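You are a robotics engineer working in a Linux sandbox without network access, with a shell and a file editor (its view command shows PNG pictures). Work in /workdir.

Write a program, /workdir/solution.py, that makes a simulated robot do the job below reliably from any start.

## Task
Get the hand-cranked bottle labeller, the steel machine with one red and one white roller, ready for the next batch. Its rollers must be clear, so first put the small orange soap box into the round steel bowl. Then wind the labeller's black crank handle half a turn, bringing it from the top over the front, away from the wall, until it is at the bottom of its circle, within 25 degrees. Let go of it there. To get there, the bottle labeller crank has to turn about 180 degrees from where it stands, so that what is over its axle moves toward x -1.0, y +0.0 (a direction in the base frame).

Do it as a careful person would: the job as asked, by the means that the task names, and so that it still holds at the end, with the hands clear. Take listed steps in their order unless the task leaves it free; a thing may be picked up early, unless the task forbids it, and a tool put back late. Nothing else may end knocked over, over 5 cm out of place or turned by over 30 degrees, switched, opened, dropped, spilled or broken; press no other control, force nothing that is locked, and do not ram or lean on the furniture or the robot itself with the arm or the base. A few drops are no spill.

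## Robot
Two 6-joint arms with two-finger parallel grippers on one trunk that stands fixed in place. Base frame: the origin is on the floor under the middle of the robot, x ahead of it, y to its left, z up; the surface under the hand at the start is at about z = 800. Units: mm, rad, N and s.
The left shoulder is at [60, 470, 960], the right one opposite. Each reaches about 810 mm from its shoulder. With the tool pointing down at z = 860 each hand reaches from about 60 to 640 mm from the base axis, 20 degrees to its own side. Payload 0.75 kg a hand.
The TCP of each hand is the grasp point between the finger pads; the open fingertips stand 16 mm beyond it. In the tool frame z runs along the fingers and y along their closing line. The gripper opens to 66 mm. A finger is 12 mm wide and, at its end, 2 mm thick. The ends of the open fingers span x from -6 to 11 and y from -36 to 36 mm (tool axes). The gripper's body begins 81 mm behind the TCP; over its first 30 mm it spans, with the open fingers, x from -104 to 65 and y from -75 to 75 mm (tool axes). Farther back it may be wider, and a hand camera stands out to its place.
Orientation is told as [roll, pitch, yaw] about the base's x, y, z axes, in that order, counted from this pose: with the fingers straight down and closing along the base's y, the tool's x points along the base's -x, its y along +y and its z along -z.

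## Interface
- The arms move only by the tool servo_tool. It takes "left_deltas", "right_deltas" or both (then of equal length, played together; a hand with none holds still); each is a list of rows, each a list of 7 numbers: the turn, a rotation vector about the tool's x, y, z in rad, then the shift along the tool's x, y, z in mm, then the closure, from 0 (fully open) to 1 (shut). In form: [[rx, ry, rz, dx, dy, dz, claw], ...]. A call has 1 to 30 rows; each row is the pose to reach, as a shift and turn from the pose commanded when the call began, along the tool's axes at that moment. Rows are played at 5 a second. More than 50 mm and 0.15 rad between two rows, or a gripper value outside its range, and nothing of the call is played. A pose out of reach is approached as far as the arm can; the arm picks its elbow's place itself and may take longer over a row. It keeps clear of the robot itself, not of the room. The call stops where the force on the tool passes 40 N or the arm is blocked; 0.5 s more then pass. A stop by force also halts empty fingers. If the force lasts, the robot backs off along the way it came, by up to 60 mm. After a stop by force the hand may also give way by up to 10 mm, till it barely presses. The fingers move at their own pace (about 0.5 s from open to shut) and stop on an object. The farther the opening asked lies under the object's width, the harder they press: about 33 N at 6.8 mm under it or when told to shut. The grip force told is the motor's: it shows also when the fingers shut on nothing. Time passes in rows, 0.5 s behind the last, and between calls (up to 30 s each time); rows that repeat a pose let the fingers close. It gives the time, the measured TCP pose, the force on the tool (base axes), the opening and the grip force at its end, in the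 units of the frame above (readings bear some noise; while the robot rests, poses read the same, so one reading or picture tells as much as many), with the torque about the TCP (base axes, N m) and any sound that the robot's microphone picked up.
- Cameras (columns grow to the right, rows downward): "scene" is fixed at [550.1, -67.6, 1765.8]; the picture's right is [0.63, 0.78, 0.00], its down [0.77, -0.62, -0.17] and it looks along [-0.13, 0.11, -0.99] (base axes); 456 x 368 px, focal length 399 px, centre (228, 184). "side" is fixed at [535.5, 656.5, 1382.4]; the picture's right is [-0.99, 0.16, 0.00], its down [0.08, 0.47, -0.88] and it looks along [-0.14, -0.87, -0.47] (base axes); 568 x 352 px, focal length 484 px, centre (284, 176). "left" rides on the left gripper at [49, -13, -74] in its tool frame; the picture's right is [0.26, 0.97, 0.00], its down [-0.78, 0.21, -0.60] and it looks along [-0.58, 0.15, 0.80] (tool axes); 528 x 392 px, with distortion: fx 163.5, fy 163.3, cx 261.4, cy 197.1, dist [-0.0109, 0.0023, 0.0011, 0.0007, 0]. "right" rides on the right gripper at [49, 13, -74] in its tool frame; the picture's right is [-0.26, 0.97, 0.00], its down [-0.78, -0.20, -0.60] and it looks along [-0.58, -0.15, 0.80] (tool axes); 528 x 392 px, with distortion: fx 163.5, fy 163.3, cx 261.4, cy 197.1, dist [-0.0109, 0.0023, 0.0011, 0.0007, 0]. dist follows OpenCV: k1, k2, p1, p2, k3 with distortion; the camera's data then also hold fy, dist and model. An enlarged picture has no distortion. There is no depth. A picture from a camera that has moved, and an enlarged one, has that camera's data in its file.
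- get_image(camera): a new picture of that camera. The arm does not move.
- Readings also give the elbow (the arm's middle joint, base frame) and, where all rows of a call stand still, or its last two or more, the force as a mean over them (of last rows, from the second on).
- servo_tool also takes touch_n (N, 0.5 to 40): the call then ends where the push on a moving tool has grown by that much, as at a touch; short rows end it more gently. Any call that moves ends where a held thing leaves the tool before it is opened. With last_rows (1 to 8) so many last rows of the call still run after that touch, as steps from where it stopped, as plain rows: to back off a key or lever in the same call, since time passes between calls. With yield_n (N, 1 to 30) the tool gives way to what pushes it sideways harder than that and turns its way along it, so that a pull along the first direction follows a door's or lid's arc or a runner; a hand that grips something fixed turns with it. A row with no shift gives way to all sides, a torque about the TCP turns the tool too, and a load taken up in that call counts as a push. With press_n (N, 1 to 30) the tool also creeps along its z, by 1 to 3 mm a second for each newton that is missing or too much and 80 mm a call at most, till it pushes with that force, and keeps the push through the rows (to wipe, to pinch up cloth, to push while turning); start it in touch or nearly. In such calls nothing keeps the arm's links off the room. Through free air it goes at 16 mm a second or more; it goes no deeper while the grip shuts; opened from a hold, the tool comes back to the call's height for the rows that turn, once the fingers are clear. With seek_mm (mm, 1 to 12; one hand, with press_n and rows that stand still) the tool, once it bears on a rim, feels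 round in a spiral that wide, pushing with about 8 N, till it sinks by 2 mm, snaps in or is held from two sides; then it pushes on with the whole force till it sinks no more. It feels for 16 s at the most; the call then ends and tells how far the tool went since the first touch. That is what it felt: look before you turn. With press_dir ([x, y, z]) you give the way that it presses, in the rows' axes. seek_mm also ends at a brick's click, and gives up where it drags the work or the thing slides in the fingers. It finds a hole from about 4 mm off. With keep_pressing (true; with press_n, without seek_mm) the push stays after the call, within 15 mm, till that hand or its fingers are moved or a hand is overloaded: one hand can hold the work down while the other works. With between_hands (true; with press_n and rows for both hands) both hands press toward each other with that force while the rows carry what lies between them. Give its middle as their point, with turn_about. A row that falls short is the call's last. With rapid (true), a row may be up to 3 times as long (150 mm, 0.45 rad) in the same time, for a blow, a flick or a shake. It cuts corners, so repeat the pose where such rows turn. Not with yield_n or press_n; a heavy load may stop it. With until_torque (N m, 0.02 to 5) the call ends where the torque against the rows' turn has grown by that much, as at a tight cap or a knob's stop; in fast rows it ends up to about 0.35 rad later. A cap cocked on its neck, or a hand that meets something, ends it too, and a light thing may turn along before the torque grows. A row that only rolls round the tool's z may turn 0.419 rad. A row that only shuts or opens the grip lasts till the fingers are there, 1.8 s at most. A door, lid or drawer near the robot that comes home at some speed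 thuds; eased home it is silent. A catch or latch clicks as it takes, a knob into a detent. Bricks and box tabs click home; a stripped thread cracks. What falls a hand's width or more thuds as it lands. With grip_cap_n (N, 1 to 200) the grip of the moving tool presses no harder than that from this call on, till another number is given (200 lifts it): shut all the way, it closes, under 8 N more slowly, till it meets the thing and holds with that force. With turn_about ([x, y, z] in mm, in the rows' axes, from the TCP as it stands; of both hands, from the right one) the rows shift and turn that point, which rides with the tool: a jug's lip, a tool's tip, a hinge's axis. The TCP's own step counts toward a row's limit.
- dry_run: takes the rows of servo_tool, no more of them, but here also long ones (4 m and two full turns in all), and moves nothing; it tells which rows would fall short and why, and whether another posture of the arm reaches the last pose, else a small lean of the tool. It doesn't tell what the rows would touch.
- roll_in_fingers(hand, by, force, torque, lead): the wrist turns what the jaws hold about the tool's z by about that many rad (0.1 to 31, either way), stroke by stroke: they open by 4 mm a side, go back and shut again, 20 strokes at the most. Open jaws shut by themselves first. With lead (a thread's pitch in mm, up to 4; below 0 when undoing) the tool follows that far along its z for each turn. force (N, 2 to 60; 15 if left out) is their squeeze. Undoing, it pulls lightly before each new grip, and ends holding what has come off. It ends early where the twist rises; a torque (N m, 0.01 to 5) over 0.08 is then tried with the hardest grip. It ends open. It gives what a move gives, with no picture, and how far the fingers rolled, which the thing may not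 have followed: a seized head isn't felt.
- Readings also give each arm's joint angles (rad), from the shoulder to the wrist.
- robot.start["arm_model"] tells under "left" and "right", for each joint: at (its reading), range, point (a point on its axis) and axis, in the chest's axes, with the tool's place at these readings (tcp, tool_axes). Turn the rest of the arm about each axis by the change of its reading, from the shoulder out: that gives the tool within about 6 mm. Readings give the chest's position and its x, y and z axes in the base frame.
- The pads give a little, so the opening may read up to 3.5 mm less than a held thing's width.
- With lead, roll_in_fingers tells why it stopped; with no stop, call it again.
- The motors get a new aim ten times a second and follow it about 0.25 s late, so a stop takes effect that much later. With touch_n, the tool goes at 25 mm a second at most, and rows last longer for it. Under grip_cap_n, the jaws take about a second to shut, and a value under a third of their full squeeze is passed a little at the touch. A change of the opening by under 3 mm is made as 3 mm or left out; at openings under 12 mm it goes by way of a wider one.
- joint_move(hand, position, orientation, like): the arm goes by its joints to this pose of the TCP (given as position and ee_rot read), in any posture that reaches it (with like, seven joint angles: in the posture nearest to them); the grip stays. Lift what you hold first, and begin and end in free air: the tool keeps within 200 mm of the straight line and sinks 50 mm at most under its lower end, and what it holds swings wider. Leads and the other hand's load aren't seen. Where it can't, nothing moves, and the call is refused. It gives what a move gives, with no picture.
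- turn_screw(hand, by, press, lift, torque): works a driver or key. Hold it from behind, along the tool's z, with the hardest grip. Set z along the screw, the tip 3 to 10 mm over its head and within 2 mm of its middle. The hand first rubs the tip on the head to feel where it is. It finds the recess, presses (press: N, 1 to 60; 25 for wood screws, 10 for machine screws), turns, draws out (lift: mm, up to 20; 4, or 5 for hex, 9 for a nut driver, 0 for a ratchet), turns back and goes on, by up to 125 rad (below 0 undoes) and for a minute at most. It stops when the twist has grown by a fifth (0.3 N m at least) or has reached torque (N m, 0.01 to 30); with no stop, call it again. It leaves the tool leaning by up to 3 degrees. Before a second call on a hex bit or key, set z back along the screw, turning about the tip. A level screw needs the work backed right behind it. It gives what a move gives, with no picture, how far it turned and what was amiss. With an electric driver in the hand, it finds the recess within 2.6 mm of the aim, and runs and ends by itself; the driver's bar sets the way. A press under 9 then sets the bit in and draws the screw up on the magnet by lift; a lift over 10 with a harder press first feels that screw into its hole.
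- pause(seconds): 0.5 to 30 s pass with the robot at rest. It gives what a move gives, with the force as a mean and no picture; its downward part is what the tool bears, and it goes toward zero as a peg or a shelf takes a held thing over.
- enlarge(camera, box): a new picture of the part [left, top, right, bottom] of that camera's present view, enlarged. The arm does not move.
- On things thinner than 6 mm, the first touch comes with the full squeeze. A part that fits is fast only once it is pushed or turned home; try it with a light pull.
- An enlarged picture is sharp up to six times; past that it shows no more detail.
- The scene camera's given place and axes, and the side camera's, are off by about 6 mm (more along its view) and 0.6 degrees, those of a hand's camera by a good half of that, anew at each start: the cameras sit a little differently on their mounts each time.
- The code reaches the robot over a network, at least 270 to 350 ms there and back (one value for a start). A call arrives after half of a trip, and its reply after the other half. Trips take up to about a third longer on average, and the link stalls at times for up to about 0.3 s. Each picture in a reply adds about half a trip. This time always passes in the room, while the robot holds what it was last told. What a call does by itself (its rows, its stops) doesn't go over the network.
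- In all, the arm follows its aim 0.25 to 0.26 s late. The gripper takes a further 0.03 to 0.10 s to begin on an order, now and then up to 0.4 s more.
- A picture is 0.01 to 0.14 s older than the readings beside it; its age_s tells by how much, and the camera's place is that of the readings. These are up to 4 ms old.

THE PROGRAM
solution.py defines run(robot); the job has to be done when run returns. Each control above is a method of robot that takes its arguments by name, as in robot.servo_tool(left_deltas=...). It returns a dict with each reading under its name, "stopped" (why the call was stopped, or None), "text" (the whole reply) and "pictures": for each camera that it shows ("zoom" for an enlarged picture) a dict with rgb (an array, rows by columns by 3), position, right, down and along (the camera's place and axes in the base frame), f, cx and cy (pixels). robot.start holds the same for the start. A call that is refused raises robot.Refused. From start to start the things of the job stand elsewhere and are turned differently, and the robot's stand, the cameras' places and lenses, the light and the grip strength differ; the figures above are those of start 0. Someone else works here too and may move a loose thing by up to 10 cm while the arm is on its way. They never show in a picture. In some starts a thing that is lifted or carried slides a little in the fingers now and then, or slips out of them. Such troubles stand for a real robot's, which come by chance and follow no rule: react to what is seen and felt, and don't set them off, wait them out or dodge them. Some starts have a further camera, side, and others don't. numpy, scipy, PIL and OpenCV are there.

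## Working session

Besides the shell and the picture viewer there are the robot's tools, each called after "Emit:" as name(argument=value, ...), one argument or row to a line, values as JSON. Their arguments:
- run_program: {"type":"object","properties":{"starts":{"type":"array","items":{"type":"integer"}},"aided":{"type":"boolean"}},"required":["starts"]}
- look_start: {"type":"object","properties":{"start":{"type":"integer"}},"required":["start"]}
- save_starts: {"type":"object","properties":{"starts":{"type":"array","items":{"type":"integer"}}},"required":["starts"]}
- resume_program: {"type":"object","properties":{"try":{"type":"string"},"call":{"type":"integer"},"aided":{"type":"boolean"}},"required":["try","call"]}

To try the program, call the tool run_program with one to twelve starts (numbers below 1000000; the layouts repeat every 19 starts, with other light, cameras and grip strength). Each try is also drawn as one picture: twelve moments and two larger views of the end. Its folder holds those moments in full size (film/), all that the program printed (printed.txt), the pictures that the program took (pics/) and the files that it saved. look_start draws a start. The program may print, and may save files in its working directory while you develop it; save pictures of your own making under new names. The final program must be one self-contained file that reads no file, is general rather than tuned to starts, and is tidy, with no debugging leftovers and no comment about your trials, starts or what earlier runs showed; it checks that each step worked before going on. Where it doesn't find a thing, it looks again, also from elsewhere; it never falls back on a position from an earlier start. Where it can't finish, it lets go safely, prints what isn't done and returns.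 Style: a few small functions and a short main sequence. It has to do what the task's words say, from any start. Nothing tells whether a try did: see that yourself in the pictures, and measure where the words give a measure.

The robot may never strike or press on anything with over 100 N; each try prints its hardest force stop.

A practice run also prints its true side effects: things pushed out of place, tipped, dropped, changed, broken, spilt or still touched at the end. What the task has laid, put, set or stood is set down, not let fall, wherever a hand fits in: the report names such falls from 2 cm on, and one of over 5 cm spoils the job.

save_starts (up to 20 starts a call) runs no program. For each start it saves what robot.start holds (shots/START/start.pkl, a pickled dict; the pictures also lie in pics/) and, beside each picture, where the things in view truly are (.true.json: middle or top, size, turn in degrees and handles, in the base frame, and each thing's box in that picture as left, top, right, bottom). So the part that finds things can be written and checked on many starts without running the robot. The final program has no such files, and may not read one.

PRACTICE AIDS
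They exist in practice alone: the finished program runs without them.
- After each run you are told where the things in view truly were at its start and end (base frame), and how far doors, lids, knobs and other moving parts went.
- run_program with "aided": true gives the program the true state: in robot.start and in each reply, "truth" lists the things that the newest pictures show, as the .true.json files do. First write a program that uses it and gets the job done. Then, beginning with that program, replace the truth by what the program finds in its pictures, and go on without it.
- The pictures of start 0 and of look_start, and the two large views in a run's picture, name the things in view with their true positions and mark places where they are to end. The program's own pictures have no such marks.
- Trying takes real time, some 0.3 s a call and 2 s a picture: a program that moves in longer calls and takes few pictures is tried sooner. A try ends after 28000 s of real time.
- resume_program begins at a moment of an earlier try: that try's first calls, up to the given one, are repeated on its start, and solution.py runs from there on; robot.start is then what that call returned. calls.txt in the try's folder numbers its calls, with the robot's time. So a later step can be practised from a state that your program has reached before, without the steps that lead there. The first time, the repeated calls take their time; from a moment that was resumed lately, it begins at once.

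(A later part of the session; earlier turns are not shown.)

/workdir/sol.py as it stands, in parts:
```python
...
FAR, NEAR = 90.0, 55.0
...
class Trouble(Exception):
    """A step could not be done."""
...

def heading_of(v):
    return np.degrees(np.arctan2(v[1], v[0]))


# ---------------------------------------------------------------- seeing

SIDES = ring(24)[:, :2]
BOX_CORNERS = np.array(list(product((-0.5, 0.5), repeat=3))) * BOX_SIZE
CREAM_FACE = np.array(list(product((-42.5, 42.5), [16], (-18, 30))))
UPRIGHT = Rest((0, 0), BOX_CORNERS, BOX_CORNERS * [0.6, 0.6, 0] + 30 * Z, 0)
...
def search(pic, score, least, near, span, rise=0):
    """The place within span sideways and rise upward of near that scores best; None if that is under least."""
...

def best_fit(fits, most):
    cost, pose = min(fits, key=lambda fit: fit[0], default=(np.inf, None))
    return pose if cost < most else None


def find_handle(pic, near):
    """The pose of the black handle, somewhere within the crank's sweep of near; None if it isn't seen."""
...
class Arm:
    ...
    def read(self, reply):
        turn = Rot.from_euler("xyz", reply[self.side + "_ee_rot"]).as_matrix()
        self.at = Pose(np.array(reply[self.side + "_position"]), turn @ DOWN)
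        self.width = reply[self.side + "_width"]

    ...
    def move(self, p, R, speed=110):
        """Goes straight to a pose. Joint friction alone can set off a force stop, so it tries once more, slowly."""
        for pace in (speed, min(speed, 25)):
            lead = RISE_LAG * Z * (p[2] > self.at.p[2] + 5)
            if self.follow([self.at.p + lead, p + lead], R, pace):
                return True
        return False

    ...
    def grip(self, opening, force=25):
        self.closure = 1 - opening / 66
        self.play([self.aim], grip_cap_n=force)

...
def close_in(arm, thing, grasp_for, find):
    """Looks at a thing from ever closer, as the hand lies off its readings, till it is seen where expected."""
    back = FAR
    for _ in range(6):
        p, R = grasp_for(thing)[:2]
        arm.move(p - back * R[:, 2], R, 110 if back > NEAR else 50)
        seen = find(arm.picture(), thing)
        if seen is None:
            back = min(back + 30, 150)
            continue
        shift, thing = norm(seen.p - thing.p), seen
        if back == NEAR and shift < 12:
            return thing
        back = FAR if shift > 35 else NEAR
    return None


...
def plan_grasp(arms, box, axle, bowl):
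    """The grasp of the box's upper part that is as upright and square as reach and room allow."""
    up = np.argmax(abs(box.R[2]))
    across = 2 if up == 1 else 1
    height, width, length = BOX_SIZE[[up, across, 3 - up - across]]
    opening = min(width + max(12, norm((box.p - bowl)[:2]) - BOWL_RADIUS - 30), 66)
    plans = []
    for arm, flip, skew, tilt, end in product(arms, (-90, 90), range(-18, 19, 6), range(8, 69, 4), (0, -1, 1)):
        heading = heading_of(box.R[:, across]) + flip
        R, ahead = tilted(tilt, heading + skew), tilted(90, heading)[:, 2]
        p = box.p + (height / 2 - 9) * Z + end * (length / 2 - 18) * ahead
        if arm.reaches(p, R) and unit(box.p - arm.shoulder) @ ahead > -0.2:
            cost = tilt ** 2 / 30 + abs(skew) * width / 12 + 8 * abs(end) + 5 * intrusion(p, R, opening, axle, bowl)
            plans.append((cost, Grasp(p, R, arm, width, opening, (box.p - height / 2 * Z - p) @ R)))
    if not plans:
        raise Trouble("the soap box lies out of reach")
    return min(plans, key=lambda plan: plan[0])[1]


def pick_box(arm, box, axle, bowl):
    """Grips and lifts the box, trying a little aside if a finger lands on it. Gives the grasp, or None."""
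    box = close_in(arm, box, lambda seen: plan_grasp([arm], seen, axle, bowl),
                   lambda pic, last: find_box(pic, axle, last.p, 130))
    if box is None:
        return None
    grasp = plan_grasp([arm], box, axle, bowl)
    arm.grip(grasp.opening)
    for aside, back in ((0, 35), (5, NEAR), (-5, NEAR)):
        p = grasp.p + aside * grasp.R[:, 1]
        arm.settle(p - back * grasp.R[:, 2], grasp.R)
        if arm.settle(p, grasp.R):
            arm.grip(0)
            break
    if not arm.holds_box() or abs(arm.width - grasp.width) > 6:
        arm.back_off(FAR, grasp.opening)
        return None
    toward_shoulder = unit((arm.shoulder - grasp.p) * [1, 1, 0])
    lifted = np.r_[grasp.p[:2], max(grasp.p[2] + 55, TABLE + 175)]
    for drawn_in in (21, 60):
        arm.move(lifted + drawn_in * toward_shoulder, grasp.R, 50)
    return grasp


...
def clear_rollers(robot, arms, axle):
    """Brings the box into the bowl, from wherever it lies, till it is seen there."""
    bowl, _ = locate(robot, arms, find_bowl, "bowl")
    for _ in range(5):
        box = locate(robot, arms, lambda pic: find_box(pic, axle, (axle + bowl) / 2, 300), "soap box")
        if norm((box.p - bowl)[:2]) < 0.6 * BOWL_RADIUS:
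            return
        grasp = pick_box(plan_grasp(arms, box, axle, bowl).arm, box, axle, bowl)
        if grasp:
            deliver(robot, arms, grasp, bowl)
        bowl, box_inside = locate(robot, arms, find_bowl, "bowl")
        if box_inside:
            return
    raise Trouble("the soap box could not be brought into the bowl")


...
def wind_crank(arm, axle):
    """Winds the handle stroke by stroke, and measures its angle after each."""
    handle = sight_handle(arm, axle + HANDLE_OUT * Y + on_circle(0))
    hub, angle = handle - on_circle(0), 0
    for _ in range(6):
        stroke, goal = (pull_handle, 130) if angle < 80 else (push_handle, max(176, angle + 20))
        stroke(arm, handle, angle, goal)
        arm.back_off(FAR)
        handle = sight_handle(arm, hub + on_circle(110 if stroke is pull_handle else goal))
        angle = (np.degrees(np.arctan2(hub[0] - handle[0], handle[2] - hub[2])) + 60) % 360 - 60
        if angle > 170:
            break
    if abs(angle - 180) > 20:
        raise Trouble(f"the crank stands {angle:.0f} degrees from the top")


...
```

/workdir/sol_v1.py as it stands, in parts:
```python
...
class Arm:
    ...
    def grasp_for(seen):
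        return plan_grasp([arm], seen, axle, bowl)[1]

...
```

Emit:
run_program(
  starts=[700002,600,638,640,643,647,651,38,524,632],
)

```text
start 700002: the program ran to its end; ended at 123 s after 59 calls; force stops 0; side effects: none; picture: runs/033_start700002/film.png
truly, at the start (base frame, mm): picked soap box middle [678.0, -80.0, 917.0], turned 180.0 degrees; steel wash bowl middle [426.0, -50.0, 838.0], turned 9.0 degrees; bottle labeller crank middle [698.0, -51.0, 886.0], turned to 0.0 degrees (shut 0.0, open 360.0); unstamped soap bar middle [360.0, -255.0, 812.0], turned -90.0 degrees; unstamped soap bar middle [360.0, -340.0, 812.0], turned -90.0 degrees; unstamped soap bar middle [360.0, -425.0, 812.0], turned -90.0 degrees; bottle labeller idle roller middle [658.0, -80.0, 875.0], turned to 9.6 degrees (shut 0.0, open 360.0)
truly, at the end (base frame, mm): picked soap box middle [432.0, -46.0, 839.0], turned -130.0 degrees; steel wash bowl middle [426.0, -50.0, 838.0], turned 9.0 degrees; bottle labeller crank middle [697.0, -51.0, 864.0], turned to 175.4 degrees (shut 0.0, open 360.0); unstamped soap bar middle [360.0, -340.0, 812.0], turned -90.0 degrees; unstamped soap bar middle [360.0, -255.0, 812.0], turned -90.0 degrees; unstamped soap bar middle [360.0, -425.0, 812.0], turned -90.0 degrees; coaster blank middle [360.0, -565.0, 803.0], turned -90.0 degrees; soap stamping press handle middle [731.0, -300.0, 973.0], turned to -0.0 degrees (shut 0.0, open 40.0)
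truly, parts that move: bottle labeller crank turns from 0 (shut) to 360 (open) degrees: 0 at the start, 0 to 175.4 on the way, 175.4 at the end; bottle labeller idle roller turns from 0 (shut) to 360 (open) degrees: 9.6 at the start, 9.6 to 10.8 on the way, 10.8 at the end; soap stamping press handle turns from 0 (shut) to 40 (open) degrees: -0 at the start, -0 to -0 on the way, -0 at the end; coaster heat press handle turns from 0 (shut) to 40 (open) degrees: -0 at the start, -0 to -0 on the way, -0 at the end; room light switch rocker turns from -7 (shut) to 7 (open) degrees: 7 at the start, 7 to 7 on the way, 7 at the end
Done: the soap box is in the bowl and the crank handle is at the bottom.

start 600: the program ran to its end; ended at 126 s after 63 calls; force stops 0; side effects: none; picture: runs/033_start600/film.png
truly, at the start (base frame, mm): picked soap box middle [628.0, 70.0, 917.0], turned 180.0 degrees; steel wash bowl middle [460.0, -43.0, 838.0], turned 173.0 degrees; bottle labeller crank middle [648.0, 99.0, 886.0], turned to 0.0 degrees (shut 0.0, open 360.0); unstamped soap bar middle [310.0, -132.0, 812.0], turned -90.0 degrees; unstamped soap bar middle [310.0, -217.0, 812.0], turned -90.0 degrees; unstamped soap bar middle [310.0, -302.0, 812.0], turned -90.0 degrees; bottle labeller idle roller middle [608.0, 70.0, 875.0], turned to 9.6 degrees (shut 0.0, open 360.0); soap stamping press handle middle [681.0, -150.0, 973.0], turned to -0.0 degrees (shut 0.0, open 40.0)
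truly, at the end (base frame, mm): picked soap box middle [447.0, -50.0, 839.0], turned 126.0 degrees; steel wash bowl middle [460.0, -43.0, 838.0], turned 173.0 degrees; bottle labeller crank middle [648.0, 99.0, 864.0], turned to 179.6 degrees (shut 0.0, open 360.0); unstamped soap bar middle [310.0, -302.0, 812.0], turned -90.0 degrees; unstamped soap bar middle [310.0, -217.0, 812.0], turned -90.0 degrees; coaster blank middle [310.0, -442.0, 803.0], turned -90.0 degrees; unstamped soap bar middle [310.0, -132.0, 812.0], turned -90.0 degrees; coaster blank middle [310.0, -552.0, 803.0], turned -90.0 degrees; coaster heat press handle middle [692.0, -360.0, 959.0], turned to -0.0 degrees (shut 0.0, open 40.0); soap stamping press handle middle [681.0, -150.0, 973.0], turned to -0.0 degrees (shut 0.0, open 40.0); plain gift card case middle [310.0, -670.0, 811.0], turned -90.0 degrees; coaster heat press power switch middle [626.0, -475.0, 828.0], turned to -7.0 degrees (shut -7.0, open 7.0)
truly, parts that move: bottle labeller crank turns from 0 (shut) to 360 (open) degrees: 0 at the start, -0.5 to 179.6 on the way, 179.6 at the end; bottle labeller idle roller turns from 0 (shut) to 360 (open) degrees: 9.6 at the start, 9.6 to 10.3 on the way, 10.3 at the end; soap stamping press handle turns from 0 (shut) to 40 (open) degrees: -0 at the start, -0 to -0 on the way, -0 at the end; coaster heat press handle turns from 0 (shut) to 40 (open) degrees: -0 at the start, -0 to -0 on the way, -0 at the end; coaster heat press power switch turns from -7 (shut) to 7 (open) degrees: -7 at the start, -7 to -7 on the way, -7 at the end; room light switch rocker turns from -7 (shut) to 7 (open) degrees: 7 at the start, 7 to 7 on the way, 7 at the end
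Done: the soap box is in the bowl and the crank handle is at the bottom.

start 638: the program ran to its end; ended at 124 s after 61 calls; force stops 0; side effects: none; picture: runs/033_start638/film.png
truly, at the start (base frame, mm): picked soap box middle [628.0, 70.0, 917.0], turned -180.0 degrees; steel wash bowl middle [460.0, -43.0, 838.0], turned 173.0 degrees; bottle labeller crank middle [648.0, 99.0, 886.0], turned to 0.0 degrees (shut 0.0, open 360.0); unstamped soap bar middle [310.0, -132.0, 812.0], turned -90.0 degrees; unstamped soap bar middle [310.0, -217.0, 812.0], turned -90.0 degrees; unstamped soap bar middle [310.0, -302.0, 812.0], turned -90.0 degrees; bottle labeller idle roller middle [608.0, 70.0, 875.0], turned to 9.6 degrees (shut 0.0, open 360.0); soap stamping press handle middle [681.0, -150.0, 973.0], turned to -0.0 degrees (shut 0.0, open 40.0)
truly, at the end (base frame, mm): picked soap box middle [442.0, -51.0, 839.0], turned 128.0 degrees; steel wash bowl middle [460.0, -43.0, 838.0], turned 173.0 degrees; bottle labeller crank middle [648.0, 99.0, 864.0], turned to 182.5 degrees (shut 0.0, open 360.0); unstamped soap bar middle [310.0, -302.0, 812.0], turned -90.0 degrees; unstamped soap bar middle [310.0, -217.0, 812.0], turned -90.0 degrees; coaster blank middle [310.0, -442.0, 803.0], turned -90.0 degrees; unstamped soap bar middle [310.0, -132.0, 812.0], turned -90.0 degrees; coaster blank middle [310.0, -552.0, 803.0], turned -90.0 degrees; coaster heat press handle middle [692.0, -360.0, 959.0], turned to -0.0 degrees (shut 0.0, open 40.0); plain gift card case middle [310.0, -670.0, 811.0], turned -90.0 degrees; coaster heat press power switch middle [626.0, -475.0, 828.0], turned to -7.0 degrees (shut -7.0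, open 7.0); soap stamping press handle middle [681.0, -150.0, 973.0], turned to -0.0 degrees (shut 0.0, open 40.0)
truly, parts that move: bottle labeller crank turns from 0 (shut) to 360 (open) degrees: 0 at the start, -1.1 to 182.5 on the way, 182.5 at the end; bottle labeller idle roller turns from 0 (shut) to 360 (open) degrees: 9.6 at the start, 9.6 to 10.9 on the way, 10.9 at the end; soap stamping press handle turns from 0 (shut) to 40 (open) degrees: -0 at the start, -0 to -0 on the way, -0 at the end; coaster heat press handle turns from 0 (shut) to 40 (open) degrees: -0 at the start, -0 to -0 on the way, -0 at the end; coaster heat press power switch turns from -7 (shut) to 7 (open) degrees: -7 at the start, -7 to -7 on the way, -7 at the end
Done: the soap box is in the bowl and the crank handle is at the bottom.

start 640: the program ran to its end; ended at 125 s after 59 calls; force stops 0; side effects: none; picture: runs/033_start640/film.png
truly, at the start (base frame, mm): picked soap box middle [678.0, -80.0, 917.0], turned 180.0 degrees; steel wash bowl middle [483.0, -35.0, 838.0], turned 118.0 degrees; bottle labeller crank middle [698.0, -51.0, 886.0], turned to 0.0 degrees (shut 0.0, open 360.0); unstamped soap bar middle [310.0, -210.0, 812.0], turned -90.0 degrees; unstamped soap bar middle [310.0, -295.0, 812.0], turned -90.0 degrees; unstamped soap bar middle [310.0, -380.0, 812.0], turned -90.0 degrees; bottle labeller idle roller middle [658.0, -80.0, 875.0], turned to 9.6 degrees (shut 0.0, open 360.0)
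truly, at the end (base frame, mm): picked soap box middle [486.0, -36.0, 839.0], turned -134.0 degrees; steel wash bowl middle [483.0, -35.0, 838.0], turned 118.0 degrees; bottle labeller crank middle [697.0, -51.0, 864.0], turned to 175.9 degrees (shut 0.0, open 360.0); unstamped soap bar middle [310.0, -295.0, 812.0], turned -90.0 degrees; unstamped soap bar middle [310.0, -380.0, 812.0], turned -90.0 degrees; unstamped soap bar middle [310.0, -210.0, 812.0], turned -90.0 degrees; coaster blank middle [310.0, -520.0, 803.0], turned -90.0 degrees; coaster blank middle [310.0, -630.0, 803.0], turned -90.0 degrees; soap stamping press handle middle [731.0, -300.0, 973.0], turned to -0.0 degrees (shut 0.0, open 40.0)
truly, parts that move: bottle labeller crank turns from 0 (shut) to 360 (open) degrees: 0 at the start, -0.1 to 175.9 on the way, 175.9 at the end; bottle labeller idle roller turns from 0 (shut) to 360 (open) degrees: 9.6 at the start, 8.4 to 9.6 on the way, 8.4 at the end; soap stamping press handle turns from 0 (shut) to 40 (open) degrees: -0 at the start, -0 to -0 on the way, -0 at the end; coaster heat press handle turns from 0 (shut) to 40 (open) degrees: -0 at the start, -0 to -0 on the way, -0 at the end; room light switch rocker turns from -7 (shut) to 7 (open) degrees: 7 at the start, 7 to 7 on the way, 7 at the end
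Done: the soap box is in the bowl and the crank handle is at the bottom.

start 643: the program ran to its end; ended at 123 s after 60 calls; force stops 0; side effects: none; picture: runs/033_start643/film.png
truly, at the start (base frame, mm): picked soap box middle [678.0, -80.0, 917.0], turned 180.0 degrees; steel wash bowl middle [410.0, -3.0, 838.0], turned -84.0 degrees; bottle labeller crank middle [698.0, -51.0, 886.0], turned to 0.0 degrees (shut 0.0, open 360.0); unstamped soap bar middle [360.0, -153.0, 812.0], turned -90.0 degrees; unstamped soap bar middle [360.0, -238.0, 812.0], turned -90.0 degrees; unstamped soap bar middle [360.0, -323.0, 812.0], turned -90.0 degrees; bottle labeller idle roller middle [658.0, -80.0, 875.0], turned to 9.6 degrees (shut 0.0, open 360.0); coaster blank middle [360.0, -463.0, 803.0], turned -90.0 degrees; soap stamping press handle middle [731.0, -300.0, 973.0], turned to -0.0 degrees (shut 0.0, open 40.0)
truly, at the end (base frame, mm): picked soap box middle [413.0, -5.0, 839.0], turned -126.0 degrees; steel wash bowl middle [410.0, -3.0, 838.0], turned -84.0 degrees; bottle labeller crank middle [697.0, -51.0, 864.0], turned to 172.3 degrees (shut 0.0, open 360.0); unstamped soap bar middle [360.0, -323.0, 812.0], turned -90.0 degrees; unstamped soap bar middle [360.0, -238.0, 812.0], turned -90.0 degrees; coaster blank middle [360.0, -463.0, 803.0], turned -90.0 degrees; unstamped soap bar middle [360.0, -153.0, 812.0], turned -90.0 degrees; coaster blank middle [360.0, -573.0, 803.0], turned -90.0 degrees; soap stamping press handle middle [731.0, -300.0, 973.0], turned to -0.0 degrees (shut 0.0, open 40.0)
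truly, parts that move: bottle labeller crank turns from 0 (shut) to 360 (open) degrees: 0 at the start, 0 to 172.3 on the way, 172.3 at the end; bottle labeller idle roller turns from 0 (shut) to 360 (open) degrees: 9.6 at the start, 9.6 to 17.6 on the way, 17.6 at the end; soap stamping press handle turns from 0 (shut) to 40 (open) degrees: -0 at the start, -0 to -0 on the way, -0 at the end; coaster heat press handle turns from 0 (shut) to 40 (open) degrees: -0 at the start, -0 to -0 on the way, -0 at the end; room light switch rocker turns from -7 (shut) to 7 (open) degrees: 7 at the start, 7 to 7 on the way, 7 at the end
Done: the soap box is in the bowl and the crank handle is at the bottom.

start 647: the program ran to its end; ended at 125 s after 60 calls; force stops 0; side effects: none; picture: runs/033_start647/film.png
truly, at the start (base frame, mm): picked soap box middle [678.0, -80.0, 917.0], turned 180.0 degrees; steel wash bowl middle [503.0, 7.0, 838.0], turned 124.0 degrees; bottle labeller crank middle [698.0, -51.0, 886.0], turned to 0.0 degrees (shut 0.0, open 360.0); unstamped soap bar middle [436.0, -210.0, 812.0], turned -90.0 degrees; unstamped soap bar middle [436.0, -295.0, 812.0], turned -90.0 degrees; unstamped soap bar middle [436.0, -380.0, 812.0], turned -90.0 degrees; bottle labeller idle roller middle [658.0, -80.0, 875.0], turned to 9.6 degrees (shut 0.0, open 360.0)
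truly, at the end (base frame, mm): picked soap box middle [501.0, 10.0, 839.0], turned -133.0 degrees; steel wash bowl middle [503.0, 7.0, 838.0], turned 124.0 degrees; bottle labeller crank middle [697.0, -51.0, 864.0], turned to 175.3 degrees (shut 0.0, open 360.0); unstamped soap bar middle [436.0, -295.0, 812.0], turned -90.0 degrees; unstamped soap bar middle [436.0, -380.0, 812.0], turned -90.0 degrees; unstamped soap bar middle [436.0, -210.0, 812.0], turned -90.0 degrees; coaster blank middle [436.0, -520.0, 803.0], turned -90.0 degrees; coaster blank middle [436.0, -630.0, 803.0], turned -90.0 degrees; soap stamping press handle middle [731.0, -300.0, 973.0], turned to -0.0 degrees (shut 0.0, open 40.0)
truly, parts that move: bottle labeller crank turns from 0 (shut) to 360 (open) degrees: 0 at the start, 0 to 175.3 on the way, 175.3 at the end; bottle labeller idle roller turns from 0 (shut) to 360 (open) degrees: 9.6 at the start, 2.2 to 15.9 on the way, 15.9 at the end; soap stamping press handle turns from 0 (shut) to 40 (open) degrees: -0 at the start, -0 to -0 on the way, -0 at the end; coaster heat press handle turns from 0 (shut) to 40 (open) degrees: -0 at the start, -0 to -0 on the way, -0 at the end; room light switch rocker turns from -7 (shut) to 7 (open) degrees: 7 at the start, 7 to 7 on the way, 7 at the end
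Done: the soap box is in the bowl and the crank handle is at the bottom.

start 651: the program ran to its end; ended at 138 s after 70 calls; force stops 0; side effects: none; picture: runs/033_start651/film.png
truly, at the start (base frame, mm): picked soap box middle [628.0, -30.0, 917.0], turned -180.0 degrees; steel wash bowl middle [419.0, 26.0, 838.0], turned -179.0 degrees; bottle labeller crank middle [648.0, -1.0, 886.0], turned to 0.0 degrees (shut 0.0, open 360.0); unstamped soap bar middle [256.0, -160.0, 812.0], turned -90.0 degrees; unstamped soap bar middle [256.0, -245.0, 812.0], turned -90.0 degrees; unstamped soap bar middle [256.0, -330.0, 812.0], turned -90.0 degrees; bottle labeller idle roller middle [608.0, -30.0, 875.0], turned to 9.6 degrees (shut 0.0, open 360.0); soap stamping press handle middle [681.0, -250.0, 973.0], turned to -0.0 degrees (shut 0.0, open 40.0); coaster blank middle [256.0, -470.0, 803.0], turned -90.0 degrees
truly, at the end (base frame, mm): picked soap box middle [424.0, 34.0, 839.0], turned -129.0 degrees; steel wash bowl middle [419.0, 26.0, 838.0], turned -179.0 degrees; bottle labeller crank middle [651.0, -1.0, 865.0], turned to 194.8 degrees (shut 0.0, open 360.0); unstamped soap bar middle [256.0, -330.0, 812.0], turned -90.0 degrees; unstamped soap bar middle [256.0, -245.0, 812.0], turned -90.0 degrees; coaster blank middle [256.0, -470.0, 803.0], turned -90.0 degrees; unstamped soap bar middle [256.0, -160.0, 812.0], turned -90.0 degrees; coaster blank middle [256.0, -580.0, 803.0], turned -90.0 degrees; soap stamping press handle middle [681.0, -250.0, 973.0], turned to -0.0 degrees (shut 0.0, open 40.0); coaster heat press handle middle [692.0, -460.0, 959.0], turned to -0.0 degrees (shut 0.0, open 40.0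)
truly, parts that move: bottle labeller crank turns from 0 (shut) to 360 (open) degrees: 0 at the start, 0 to 194.8 on the way, 194.8 at the end; bottle labeller idle roller turns from 0 (shut) to 360 (open) degrees: 9.6 at the start, 9.6 to 17.8 on the way, 17.8 at the end; soap stamping press handle turns from 0 (shut) to 40 (open) degrees: -0 at the start, -0 to -0 on the way, -0 at the end; coaster heat press handle turns from 0 (shut) to 40 (open) degrees: -0 at the start, -0 to -0 on the way, -0 at the end; room light switch rocker turns from -7 (shut) to 7 (open) degrees: 7 at the start, 7 to 7 on the way, 7 at the end
Done: the soap box is in the bowl and the crank handle is at the bottom.

start 38: the program ran to its end; ended at 123 s after 60 calls; force stops 0; side effects: none; picture: runs/033_start38/film.png
truly, at the start (base frame, mm): picked soap box middle [678.0, -80.0, 917.0], turned -180.0 degrees; steel wash bowl middle [411.0, 0.0, 838.0], turned 119.0 degrees; bottle labeller crank middle [698.0, -51.0, 886.0], turned to 0.0 degrees (shut 0.0, open 360.0); unstamped soap bar middle [399.0, -210.0, 812.0], turned -90.0 degrees; unstamped soap bar middle [399.0, -295.0, 812.0], turned -90.0 degrees; unstamped soap bar middle [399.0, -380.0, 812.0], turned -90.0 degrees; bottle labeller idle roller middle [658.0, -80.0, 875.0], turned to 9.6 degrees (shut 0.0, open 360.0)
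truly, at the end (base frame, mm): picked soap box middle [417.0, 9.0, 839.0], turned -129.0 degrees; steel wash bowl middle [411.0, 0.0, 838.0], turned 119.0 degrees; bottle labeller crank middle [696.0, -51.0, 864.0], turned to 171.7 degrees (shut 0.0, open 360.0); unstamped soap bar middle [399.0, -295.0, 812.0], turned -90.0 degrees; unstamped soap bar middle [399.0, -380.0, 812.0], turned -90.0 degrees; unstamped soap bar middle [399.0, -210.0, 812.0], turned -90.0 degrees; coaster blank middle [399.0, -520.0, 803.0], turned -90.0 degrees; coaster blank middle [399.0, -630.0, 803.0], turned -90.0 degrees; soap stamping press handle middle [731.0, -300.0, 973.0], turned to -0.0 degrees (shut 0.0, open 40.0)
truly, parts that move: bottle labeller crank turns from 0 (shut) to 360 (open) degrees: 0 at the start, -0.4 to 171.7 on the way, 171.7 at the end; bottle labeller idle roller turns from 0 (shut) to 360 (open) degrees: 9.6 at the start, 9.6 to 10.6 on the way, 10.6 at the end; soap stamping press handle turns from 0 (shut) to 40 (open) degrees: -0 at the start, -0 to -0 on the way, -0 at the end; coaster heat press handle turns from 0 (shut) to 40 (open) degrees: -0 at the start, -0 to -0 on the way, -0 at the end; room light switch rocker turns from -7 (shut) to 7 (open) degrees: 7 at the start, 7 to 7 on the way, 7 at the end
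Done: the soap box is in the bowl and the crank handle is at the bottom.

start 524: the program ran to its end; ended at 123 s after 61 calls; force stops 0; side effects: none; picture: runs/033_start524/film.png
truly, at the start (base frame, mm): picked soap box middle [628.0, 70.0, 917.0], turned 180.0 degrees; steel wash bowl middle [460.0, -43.0, 838.0], turned 173.0 degrees; bottle labeller crank middle [648.0, 99.0, 886.0], turned to 0.0 degrees (shut 0.0, open 360.0); unstamped soap bar middle [310.0, -132.0, 812.0], turned -90.0 degrees; unstamped soap bar middle [310.0, -217.0, 812.0], turned -90.0 degrees; unstamped soap bar middle [310.0, -302.0, 812.0], turned -90.0 degrees; bottle labeller idle roller middle [608.0, 70.0, 875.0], turned to 9.6 degrees (shut 0.0, open 360.0); soap stamping press handle middle [681.0, -150.0, 973.0], turned to -0.0 degrees (shut 0.0, open 40.0)
truly, at the end (base frame, mm): picked soap box middle [445.0, -44.0, 839.0], turned 127.0 degrees; steel wash bowl middle [460.0, -43.0, 838.0], turned 173.0 degrees; bottle labeller crank middle [648.0, 99.0, 864.0], turned to 178.7 degrees (shut 0.0, open 360.0); unstamped soap bar middle [310.0, -302.0, 812.0], turned -90.0 degrees; unstamped soap bar middle [310.0, -217.0, 812.0], turned -90.0 degrees; coaster blank middle [310.0, -442.0, 803.0], turned -90.0 degrees; unstamped soap bar middle [310.0, -132.0, 812.0], turned -90.0 degrees; coaster blank middle [310.0, -552.0, 803.0], turned -90.0 degrees; coaster heat press handle middle [692.0, -360.0, 959.0], turned to -0.0 degrees (shut 0.0, open 40.0); soap stamping press handle middle [681.0, -150.0, 973.0], turned to -0.0 degrees (shut 0.0, open 40.0); plain gift card case middle [310.0, -670.0, 811.0], turned -90.0 degrees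; coaster heat press power switch middle [626.0, -475.0, 828.0], turned to -7.0 degrees (shut -7.0, open 7.0)
truly, parts that move: bottle labeller crank turns from 0 (shut) to 360 (open) degrees: 0 at the start, 0 to 178.7 on the way, 178.7 at the end; bottle labeller idle roller turns from 0 (shut) to 360 (open) degrees: 9.6 at the start, 9.1 to 9.6 on the way, 9.1 at the end; soap stamping press handle turns from 0 (shut) to 40 (open) degrees: -0 at the start, -0 to -0 on the way, -0 at the end; coaster heat press handle turns from 0 (shut) to 40 (open) degrees: -0 at the start, -0 to -0 on the way, -0 at the end; coaster heat press power switch turns from -7 (shut) to 7 (open) degrees: -7 at the start, -7 to -7 on the way, -7 at the end; room light switch rocker turns from -7 (shut) to 7 (open) degrees: 7 at the start, 7 to 7 on the way, 7 at the end
Done: the soap box is in the bowl and the crank handle is at the bottom.

start 632: the program ran to its end; ended at 124 s after 60 calls; force stops 0; side effects: none; picture: runs/033_start632/film.png
truly, at the start (base frame, mm): picked soap box middle [628.0, -30.0, 917.0], turned 180.0 degrees; steel wash bowl middle [419.0, 26.0, 838.0], turned -179.0 degrees; bottle labeller crank middle [648.0, -1.0, 886.0], turned to 0.0 degrees (shut 0.0, open 360.0); unstamped soap bar middle [256.0, -160.0, 812.0], turned -90.0 degrees; unstamped soap bar middle [256.0, -245.0, 812.0], turned -90.0 degrees; unstamped soap bar middle [256.0, -330.0, 812.0], turned -90.0 degrees; bottle labeller idle roller middle [608.0, -30.0, 875.0], turned to 9.6 degrees (shut 0.0, open 360.0); soap stamping press handle middle [681.0, -250.0, 973.0], turned to -0.0 degrees (shut 0.0, open 40.0); coaster blank middle [256.0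, -470.0, 803.0], turned -90.0 degrees
truly, at the end (base frame, mm): picked soap box middle [423.0, 27.0, 839.0], turned -128.0 degrees; steel wash bowl middle [419.0, 26.0, 838.0], turned -179.0 degrees; bottle labeller crank middle [648.0, -1.0, 864.0], turned to 179.6 degrees (shut 0.0, open 360.0); unstamped soap bar middle [256.0, -330.0, 812.0], turned -90.0 degrees; unstamped soap bar middle [256.0, -245.0, 812.0], turned -90.0 degrees; coaster blank middle [256.0, -470.0, 803.0], turned -90.0 degrees; unstamped soap bar middle [256.0, -160.0, 812.0], turned -90.0 degrees; coaster blank middle [256.0, -580.0, 803.0], turned -90.0 degrees; soap stamping press handle middle [681.0, -250.0, 973.0], turned to -0.0 degrees (shut 0.0, open 40.0); coaster heat press handle middle [692.0, -460.0, 959.0], turned to -0.0 degrees (shut 0.0, open 40.0)
truly, parts that move: bottle labeller crank turns from 0 (shut) to 360 (open) degrees: 0 at the start, 0 to 179.6 on the way, 179.6 at the end; bottle labeller idle roller turns from 0 (shut) to 360 (open) degrees: 9.6 at the start, 9.6 to 13.7 on the way, 13.7 at the end; soap stamping press handle turns from 0 (shut) to 40 (open) degrees: -0 at the start, -0 to -0 on the way, -0 at the end; coaster heat press handle turns from 0 (shut) to 40 (open) degrees: -0 at the start, -0 to -0 on the way, -0 at the end; room light switch rocker turns from -7 (shut) to 7 (open) degrees: 7 at the start, 7 to 7 on the way, 7 at the end
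Done: the soap box is in the bowl and the crank handle is at the bottom.
```

```bash
cd /workdir; cat > t47.py <<'E'
import glob,re,numpy as np
for d in sorted(glob.glob('runs/02[56]_*')+glob.glob('runs/033_*')+glob.glob('runs/01[56]_*')):
    try: L=[l for l in open(d+'/log.txt') if l.startswith('#')]
    except: continue
    hs=[];last=None;seq=[]
    for l in L:
        m=re.search(r'find_handle \[(.*?)\]',l)
        if m: last=np.array([float(v) for v in m.group(1).split()])
        elif 'pull_handle' in l or 'push_handle' in l: seq.append(last)
    seq.append(last)
    if len(seq)<2: continue
    hub=seq[0]-[0,0,53]
    ang=[(np.degrees(np.arctan2(hub[0]-h[0],h[2]-hub[2]))+60)%360-60 for h in seq[1:]]
    t=re.search(r'crank turns.*?([\d.]+) at the end',open(d+'/printed.txt').read())
    print(d[5:],np.round(ang),t and t.group(1))
E
python t47.py; cat runs/033_start651/printed.txt | head -5; tail -42 runs/033_start651/log.txt | cut -c1-110
```

```text
015_start101 [115. 180.] None
015_start123456 [120. 187.] None
015_start2001 [114. 172.] None
015_start3002 [101. 176.] None
015_start4003 [121. 175.] None
015_start5004 [110. 176.] None
015_start7006 [110. 185.] None
015_start8007 [111. 192.] None
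015_start9008 [108. 182.] None
016_start11111 [111. 178.] None
016_start22222 [108. 176.] None
016_start33333 [120. 177.] None
016_start4003 [120. 178.] None
016_start44444 [121. 179.] None
016_start55555 [108. 176.] None
016_start6005 [115. 180.] None
016_start66666 [100. 181.] None
016_start77777 [105. 178.] None
016_start88888 [104. 183.] None
025_start29 [108. 163. 164. 165. 168. 168.] None
025_start33 [118. 182.] None
025_start514 [113. 178.] None
025_start535 [115. 189.] None
025_start538 [102. 173.] None
025_start540 [114. 189.] None
025_start545 [111. 181.] None
025_start558 [106. 183.] None
026_start29 [111. 163. 171.] None
033_start38 [100. 173.] None
033_start524 [110. 183.] None
033_start600 [108. 184.] None
033_start632 [101. 173.] None
033_start638 [101. 186.] None
033_start640 [103. 178.] None
033_start643 [107. 176.] None
033_start647 [104. 175.] None
033_start651 [ 97. 164. 187.] None
033_start700002 [118. 176.] None
Done: the soap box is in the bowl and the crank handle is at the bottom.
32 l 65.9 [654. 119. 925.] lag [ 1. -1. -1.] F [-16.   8.   5.] w 66 c None 
33 l 67.9 [654. 119. 924.] lag [ 1.  0. -0.] F [-16.   8.   4.] w 26 c None 
34 l 70.7 [627. 120. 897.] lag [-1. -1. 19.] F [17. -8. -8.] w 26 c None 
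35 l 73.5 [608. 120. 878.] lag [-2. -1. 15.] F [15. -8. -8.] w 26 c None 
36 l 76.3 [604. 119. 872.] lag [-2. -0. -8.] F [0. 2. 6.] w 26 c None 
37 l 79.2 [613. 117. 842.] lag [ 1.  2. -5.] F [-12.   5.   8.] w 26 c None 
# 37 pull_handle None box [] None None crank None
38 l 80.2 [612. 117. 841.] lag [0. 0. 1.] F [-9.  6.  4.] w 26 c None 
39 l 81.4 [613. 117. 842.] lag [0. 1. 0.] F [-4.  4.  4.] w 66 c None 
40 l 84.6 [556. 170. 890.] lag [ 0.  3. 16.] F [14. -9. -8.] w 66 c None 
41 l 85.6 [549. 172. 902.] lag [-1.  3. 14.] F [ 12.  -7. -10.] w 66 c None 
# 42 find_handle [591. 117. 863.] box [] None None crank None
43 l 87.8 [556. 156. 892.] lag [ 1. -0. -3.] F [-11.   8.   4.] w 66 c None 
# 44 find_handle [589. 116. 863.] box [] None None crank None
45 l 91.0 [556. 156. 892.] lag [ 1.  0. -3.] F [-9.  5.  6.] w 12 c None 
46 l 92.8 [564. 141. 884.] lag [ 2. -1. -4.] F [-12.   9.   5.] w 12 c None 
47 l 94.0 [566. 140. 880.] lag [ 1. -1. -3.] F [-12.   8.   6.] w 12 c None 
48 l 96.8 [576. 131. 852.] lag [ 4.  3. -1.] F [-14.   8.   8.] w 12 c None 
49 l 99.2 [593. 130. 835.] lag [ 5.  4. -1.] F [-16.   8.   6.] w 12 c None 
50 l 101.6 [616. 129. 827.] lag [ 4.  4. -1.] F [-16.   8.   7.] w 12 c None 
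# 50 push_handle None box [] None None crank None
51 l 102.6 [617. 128. 828.] lag [-0.  1. -0.] F [0. 1. 2.] w 12 c None 
52 l 104.1 [619. 129. 831.] lag [-2.  1. -4.] F [-1.  2.  5.] w 66 c None 
53 l 107.3 [562. 183. 879.] lag [ 1.  2. 17.] F [16. -8. -8.] w 66 c None 
54 l 108.7 [592. 172. 864.] lag [ 3.  3. -4.] F [-13.   6.   5.] w 66 c None 
# 55 find_handle [638. 117. 807.] box [] None None crank None
56 l 111.1 [601. 155. 836.] lag [ 2.  2. -3.] F [-12.   8.   7.] w 66 c None 
# 57 find_handle [636. 116. 808.] box [] None None crank None
58 l 114.3 [602. 155. 836.] lag [ 1.  2. -3.] F [-8.  3.  6.] w 12 c None 
59 l 116.1 [611. 139. 830.] lag [ 1.  0. -3.] F [-13.   9.   7.] w 12 c None 
60 l 117.1 [612. 139. 826.] lag [ 2.  1. -3.] F [-13.   7.   7.] w 12 c None 
61 l 119.8 [638. 131. 828.] lag [  0.   3. -11.] F [-16.   8.  10.] w 12 c None 
# 61 push_handle None box [] None None crank None
62 l 121.0 [638. 132. 829.] lag [-0. -0. -1.] F [-5.  4.  2.] w 12 c None 
63 l 122.4 [639. 132. 832.] lag [-2. -1. -4.] F [-4.  3.  4.] w 65 c None 
64 l 125.6 [582. 187. 879.] lag [ 1.  2. 17.] F [15. -7. -8.] w 66 c None 
65 l 127.0 [600. 176. 864.] lag [ 2. -1. -4.] F [-14.   7.   5.] w 66 c None 
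# 66 find_handle [664. 116. 806.] box [] None None crank None
67 l 129.6 [627. 156. 836.] lag [ 2.  0. -4.] F [-15.   6.   7.] w 66 c None 
# 68 find_handle [661. 116. 810.] box [] None None crank None
69 l 133.4 [602. 179. 989.] lag [-0.  1. 23.] F [ 4. -4. -7.] w 66 c None 
70 l 137.4 [ 305.  328. 1089.] lag [-5.  2.  3.] F [13. -6.  5.] w 66 c None 
```

```bash
cd /workdir; cp sol.py sol_v6.py
python - <<'E'
s=open('sol.py').read()
def rep(a,b):
    global s
    assert s.count(a)==1,a
    s=s.replace(a,b)
rep("max(176, angle + 20)","max(176, angle + 15)")
rep("if angle > 170:","if angle > 167:")
rep('''        p, R = grasp_for(thing)[:2]
        arm.move(p - back * R[:, 2], R, 110 if back > NEAR else 50)
''','''        grasp = grasp_for(thing)
        if grasp is None:
            break
        arm.move(grasp.p - back * grasp.R[:, 2], grasp.R, 110 if back > NEAR else 50)
''')
rep('''    """The grasp of the box's upper part that is as upright and square as reach and room allow."""''',
    '''    """The grasp of the box's upper part that is as upright and square as reach and room allow; None if too far."""''')
rep('''    if not plans:
        raise Trouble("the soap box lies out of reach")
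    return min(plans, key=lambda plan: plan[0])[1]
''','''    return cheapest(plans)
''')
rep('''def best_fit(fits, most):
    cost, pose = min(fits, key=lambda fit: fit[0], default=(np.inf, None))
    return pose if cost < most else None


''','')
rep('''def heading_of(v):
    return np.degrees(np.arctan2(v[1], v[0]))
''','''def heading_of(v):
    return np.degrees(np.arctan2(v[1], v[0]))


def cheapest(choices, most=np.inf):
    """Of pairs of cost and choice, the choice that costs least; None if none costs under most."""
    cost, choice = min(choices, key=lambda pair: pair[0], default=(np.inf, None))
    return choice if cost < most else None
''')
s=s.replace("best_fit(","cheapest(")
rep('''    if box is None:
        return None
    grasp = plan_grasp([arm], box, axle, bowl)
    arm.grip(grasp.opening)
''','''    grasp = box and plan_grasp([arm], box, axle, bowl)
    if grasp is None:
        return None
    arm.grip(grasp.opening)
''')
rep('''        grasp = pick_box(plan_grasp(arms, box, axle, bowl).arm, box, axle, bowl)
''','''        plan = plan_grasp(arms, box, axle, bowl)
        if plan is None:
            raise Trouble("the soap box lies out of reach")
        grasp = pick_box(plan.arm, box, axle, bowl)
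''')
open('sol.py','w').write(s)
E
awk 'length>120' sol.py; diff sol_v6.py sol.py; cat sol.py dev.py > solution.py; python -c "import sol"
```

```text
53a54,59
> def cheapest(choices, most=np.inf):
>     """Of pairs of cost and choice, the choice that costs least; None if none costs under most."""
>     cost, choice = min(choices, key=lambda pair: pair[0], default=(np.inf, None))
>     return choice if cost < most else None
> 
> 
173,177d178
< def best_fit(fits, most):
<     cost, pose = min(fits, key=lambda fit: fit[0], default=(np.inf, None))
<     return pose if cost < most else None
< 
< 
186c187
<     return best_fit(fits, 6)
---
>     return cheapest(fits, 6)
228c229
<     return best_fit(fits, 15)
---
>     return cheapest(fits, 15)
348,349c349,352
<         p, R = grasp_for(thing)[:2]
<         arm.move(p - back * R[:, 2], R, 110 if back > NEAR else 50)
---
>         grasp = grasp_for(thing)
>         if grasp is None:
>             break
>         arm.move(grasp.p - back * grasp.R[:, 2], grasp.R, 110 if back > NEAR else 50)
374c377
<     """The grasp of the box's upper part that is as upright and square as reach and room allow."""
---
>     """The grasp of the box's upper part that is as upright and square as reach and room allow; None if too far."""
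387,389c390
<     if not plans:
<         raise Trouble("the soap box lies out of reach")
<     return min(plans, key=lambda plan: plan[0])[1]
---
>     return cheapest(plans)
396c397,398
<     if box is None:
---
>     grasp = box and plan_grasp([arm], box, axle, bowl)
>     if grasp is None:
398d399
<     grasp = plan_grasp([arm], box, axle, bowl)
469c470,473
<         grasp = pick_box(plan_grasp(arms, box, axle, bowl).arm, box, axle, bowl)
---
>         plan = plan_grasp(arms, box, axle, bowl)
>         if plan is None:
>             raise Trouble("the soap box lies out of reach")
>         grasp = pick_box(plan.arm, box, axle, bowl)
525c529
<         stroke, goal = (pull_handle, 130) if angle < 80 else (push_handle, max(176, angle + 20))
---
>         stroke, goal = (pull_handle, 130) if angle < 80 else (push_handle, max(176, angle + 15))
530c534
<         if angle > 170:
---
>         if angle > 167:
```

Emit:
run_program(
  starts=[29,651,31,619],
)

```text
start 29: the program ran to its end; ended at 145 s after 70 calls; force stops 0; side effects: none; picture: runs/034_start29/film.png
truly, at the start (base frame, mm): picked soap box middle [678.0, -80.0, 917.0], turned 180.0 degrees; steel wash bowl middle [458.0, -51.0, 838.0], turned -100.0 degrees; bottle labeller crank middle [698.0, -51.0, 886.0], turned to 0.0 degrees (shut 0.0, open 360.0); unstamped soap bar middle [360.0, -276.0, 812.0], turned -90.0 degrees; unstamped soap bar middle [360.0, -361.0, 812.0], turned -90.0 degrees; bottle labeller idle roller middle [658.0, -80.0, 875.0], turned to 9.6 degrees (shut 0.0, open 360.0); unstamped soap bar middle [360.0, -446.0, 812.0], turned -90.0 degrees
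truly, at the end (base frame, mm): picked soap box middle [464.0, -48.0, 839.0], turned -132.0 degrees; steel wash bowl middle [458.0, -51.0, 838.0], turned -100.0 degrees; bottle labeller crank middle [696.0, -51.0, 864.0], turned to 171.5 degrees (shut 0.0, open 360.0); unstamped soap bar middle [360.0, -361.0, 812.0], turned -90.0 degrees; unstamped soap bar middle [360.0, -276.0, 812.0], turned -90.0 degrees; unstamped soap bar middle [360.0, -446.0, 812.0], turned -90.0 degrees; coaster blank middle [360.0, -586.0, 803.0], turned -90.0 degrees; soap stamping press handle middle [731.0, -300.0, 973.0], turned to -0.0 degrees (shut 0.0, open 40.0)
truly, parts that move: bottle labeller crank turns from 0 (shut) to 360 (open) degrees: 0 at the start, 0 to 171.5 on the way, 171.5 at the end; bottle labeller idle roller turns from 0 (shut) to 360 (open) degrees: 9.6 at the start, 9.6 to 16.1 on the way, 16.1 at the end; soap stamping press handle turns from 0 (shut) to 40 (open) degrees: -0 at the start, -0 to -0 on the way, -0 at the end; coaster heat press handle turns from 0 (shut) to 40 (open) degrees: -0 at the start, -0 to -0 on the way, -0 at the end; room light switch rocker turns from -7 (shut) to 7 (open) degrees: 7 at the start, 7 to 7 on the way, 7 at the end
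Done: the soap box is in the bowl and the crank handle is at the bottom.

start 651: the program ran to its end; ended at 140 s after 71 calls; force stops 0; side effects: none; picture: runs/034_start651/film.png
truly, at the start (base frame, mm): picked soap box middle [628.0, -30.0, 917.0], turned -180.0 degrees; steel wash bowl middle [419.0, 26.0, 838.0], turned -179.0 degrees; bottle labeller crank middle [648.0, -1.0, 886.0], turned to 0.0 degrees (shut 0.0, open 360.0); unstamped soap bar middle [256.0, -160.0, 812.0], turned -90.0 degrees; unstamped soap bar middle [256.0, -245.0, 812.0], turned -90.0 degrees; unstamped soap bar middle [256.0, -330.0, 812.0], turned -90.0 degrees; bottle labeller idle roller middle [608.0, -30.0, 875.0], turned to 9.6 degrees (shut 0.0, open 360.0); soap stamping press handle middle [681.0, -250.0, 973.0], turned to -0.0 degrees (shut 0.0, open 40.0); coaster blank middle [256.0, -470.0, 803.0], turned -90.0 degrees
truly, at the end (base frame, mm): picked soap box middle [427.0, 32.0, 839.0], turned -129.0 degrees; steel wash bowl middle [419.0, 26.0, 838.0], turned -179.0 degrees; bottle labeller crank middle [650.0, -1.0, 865.0], turned to 190.8 degrees (shut 0.0, open 360.0); unstamped soap bar middle [256.0, -330.0, 812.0], turned -90.0 degrees; unstamped soap bar middle [256.0, -245.0, 812.0], turned -90.0 degrees; coaster blank middle [256.0, -470.0, 803.0], turned -90.0 degrees; unstamped soap bar middle [256.0, -160.0, 812.0], turned -90.0 degrees; coaster blank middle [256.0, -580.0, 803.0], turned -90.0 degrees; soap stamping press handle middle [681.0, -250.0, 973.0], turned to -0.0 degrees (shut 0.0, open 40.0); coaster heat press handle middle [692.0, -460.0, 959.0], turned to -0.0 degrees (shut 0.0, open 40.0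)
truly, parts that move: bottle labeller crank turns from 0 (shut) to 360 (open) degrees: 0 at the start, 0 to 190.8 on the way, 190.8 at the end; bottle labeller idle roller turns from 0 (shut) to 360 (open) degrees: 9.6 at the start, 9.6 to 17.5 on the way, 17.5 at the end; soap stamping press handle turns from 0 (shut) to 40 (open) degrees: -0 at the start, -0 to -0 on the way, -0 at the end; coaster heat press handle turns from 0 (shut) to 40 (open) degrees: -0 at the start, -0 to -0 on the way, -0 at the end; room light switch rocker turns from -7 (shut) to 7 (open) degrees: 7 at the start, 7 to 7 on the way, 7 at the end
Done: the soap box is in the bowl and the crank handle is at the bottom.

start 31: the program ran to its end; ended at 117 s after 59 calls; force stops 0; side effects: none; picture: runs/034_start31/film.png
truly, at the start (base frame, mm): picked soap box middle [628.0, -30.0, 917.0], turned 180.0 degrees; steel wash bowl middle [414.0, -34.0, 838.0], turned 30.0 degrees; bottle labeller crank middle [648.0, -1.0, 886.0], turned to 0.0 degrees (shut 0.0, open 360.0); unstamped soap bar middle [310.0, -207.0, 812.0], turned -90.0 degrees; unstamped soap bar middle [310.0, -292.0, 812.0], turned -90.0 degrees; unstamped soap bar middle [310.0, -377.0, 812.0], turned -90.0 degrees; bottle labeller idle roller middle [608.0, -30.0, 875.0], turned to 9.6 degrees (shut 0.0, open 360.0); soap stamping press handle middle [681.0, -250.0, 973.0], turned to -0.0 degrees (shut 0.0, open 40.0)
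truly, at the end (base frame, mm): picked soap box middle [418.0, -34.0, 839.0], turned -131.0 degrees; steel wash bowl middle [414.0, -34.0, 838.0], turned 30.0 degrees; bottle labeller crank middle [648.0, -1.0, 864.0], turned to 179.1 degrees (shut 0.0, open 360.0); unstamped soap bar middle [310.0, -292.0, 812.0], turned -90.0 degrees; unstamped soap bar middle [310.0, -377.0, 812.0], turned -90.0 degrees; unstamped soap bar middle [310.0, -207.0, 812.0], turned -90.0 degrees; coaster blank middle [310.0, -517.0, 803.0], turned -90.0 degrees; soap stamping press handle middle [681.0, -250.0, 973.0], turned to -0.0 degrees (shut 0.0, open 40.0); coaster blank middle [310.0, -627.0, 803.0], turned -90.0 degrees; coaster heat press handle middle [692.0, -460.0, 959.0], turned to -0.0 degrees (shut 0.0, open 40.0)
truly, parts that move: bottle labeller crank turns from 0 (shut) to 360 (open) degrees: 0 at the start, 0 to 179.1 on the way, 179.1 at the end; bottle labeller idle roller turns from 0 (shut) to 360 (open) degrees: 9.6 at the start, 9.6 to 17.3 on the way, 17.3 at the end; soap stamping press handle turns from 0 (shut) to 40 (open) degrees: -0 at the start, -0 to -0 on the way, -0 at the end; coaster heat press handle turns from 0 (shut) to 40 (open) degrees: -0 at the start, -0 to -0 on the way, -0 at the end; room light switch rocker turns from -7 (shut) to 7 (open) degrees: 7 at the start, 7 to 7 on the way, 7 at the end
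Done: the soap box is in the bowl and the crank handle is at the bottom.

start 619: the program ran to its end; ended at 116 s after 59 calls; force stops 0; side effects: none; picture: runs/034_start619/film.png
truly, at the start (base frame, mm): picked soap box middle [628.0, 70.0, 917.0], turned -180.0 degrees; steel wash bowl middle [460.0, -43.0, 838.0], turned 173.0 degrees; bottle labeller crank middle [648.0, 99.0, 886.0], turned to 0.0 degrees (shut 0.0, open 360.0); unstamped soap bar middle [310.0, -132.0, 812.0], turned -90.0 degrees; unstamped soap bar middle [310.0, -217.0, 812.0], turned -90.0 degrees; unstamped soap bar middle [310.0, -302.0, 812.0], turned -90.0 degrees; bottle labeller idle roller middle [608.0, 70.0, 875.0], turned to 9.6 degrees (shut 0.0, open 360.0); soap stamping press handle middle [681.0, -150.0, 973.0], turned to -0.0 degrees (shut 0.0, open 40.0); coaster blank middle [310.0, -442.0, 803.0], turned -90.0 degrees
truly, at the end (base frame, mm): picked soap box middle [439.0, -45.0, 839.0], turned 128.0 degrees; steel wash bowl middle [460.0, -43.0, 838.0], turned 173.0 degrees; bottle labeller crank middle [647.0, 99.0, 864.0], turned to 172.5 degrees (shut 0.0, open 360.0); unstamped soap bar middle [310.0, -302.0, 812.0], turned -90.0 degrees; unstamped soap bar middle [310.0, -217.0, 812.0], turned -90.0 degrees; coaster blank middle [310.0, -442.0, 803.0], turned -90.0 degrees; unstamped soap bar middle [310.0, -132.0, 812.0], turned -90.0 degrees; coaster blank middle [310.0, -552.0, 803.0], turned -90.0 degrees; coaster heat press handle middle [692.0, -360.0, 959.0], turned to -0.0 degrees (shut 0.0, open 40.0); plain gift card case middle [310.0, -670.0, 811.0], turned -90.0 degrees; soap stamping press handle middle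 [681.0, -150.0, 973.0], turned to -0.0 degrees (shut 0.0, open 40.0); coaster heat press power switch middle [626.0, -475.0, 828.0], turned to -7.0 degrees (shut -7.0, open 7.0)
truly, parts that move: bottle labeller crank turns from 0 (shut) to 360 (open) degrees: 0 at the start, 0 to 172.5 on the way, 172.5 at the end; bottle labeller idle roller turns from 0 (shut) to 360 (open) degrees: 9.6 at the start, 6.2 to 9.6 on the way, 6.2 at the end; soap stamping press handle turns from 0 (shut) to 40 (open) degrees: -0 at the start, -0 to -0 on the way, -0 at the end; coaster heat press handle turns from 0 (shut) to 40 (open) degrees: -0 at the start, -0 to -0 on the way, -0 at the end; coaster heat press power switch turns from -7 (shut) to 7 (open) degrees: -7 at the start, -7 to -7 on the way, -7 at the end; room light switch rocker turns from -7 (shut) to 7 (open) degrees: 7 at the start, 7 to 7 on the way, 7 at the end
Done: the soap box is in the bowl and the crank handle is at the bottom.
```

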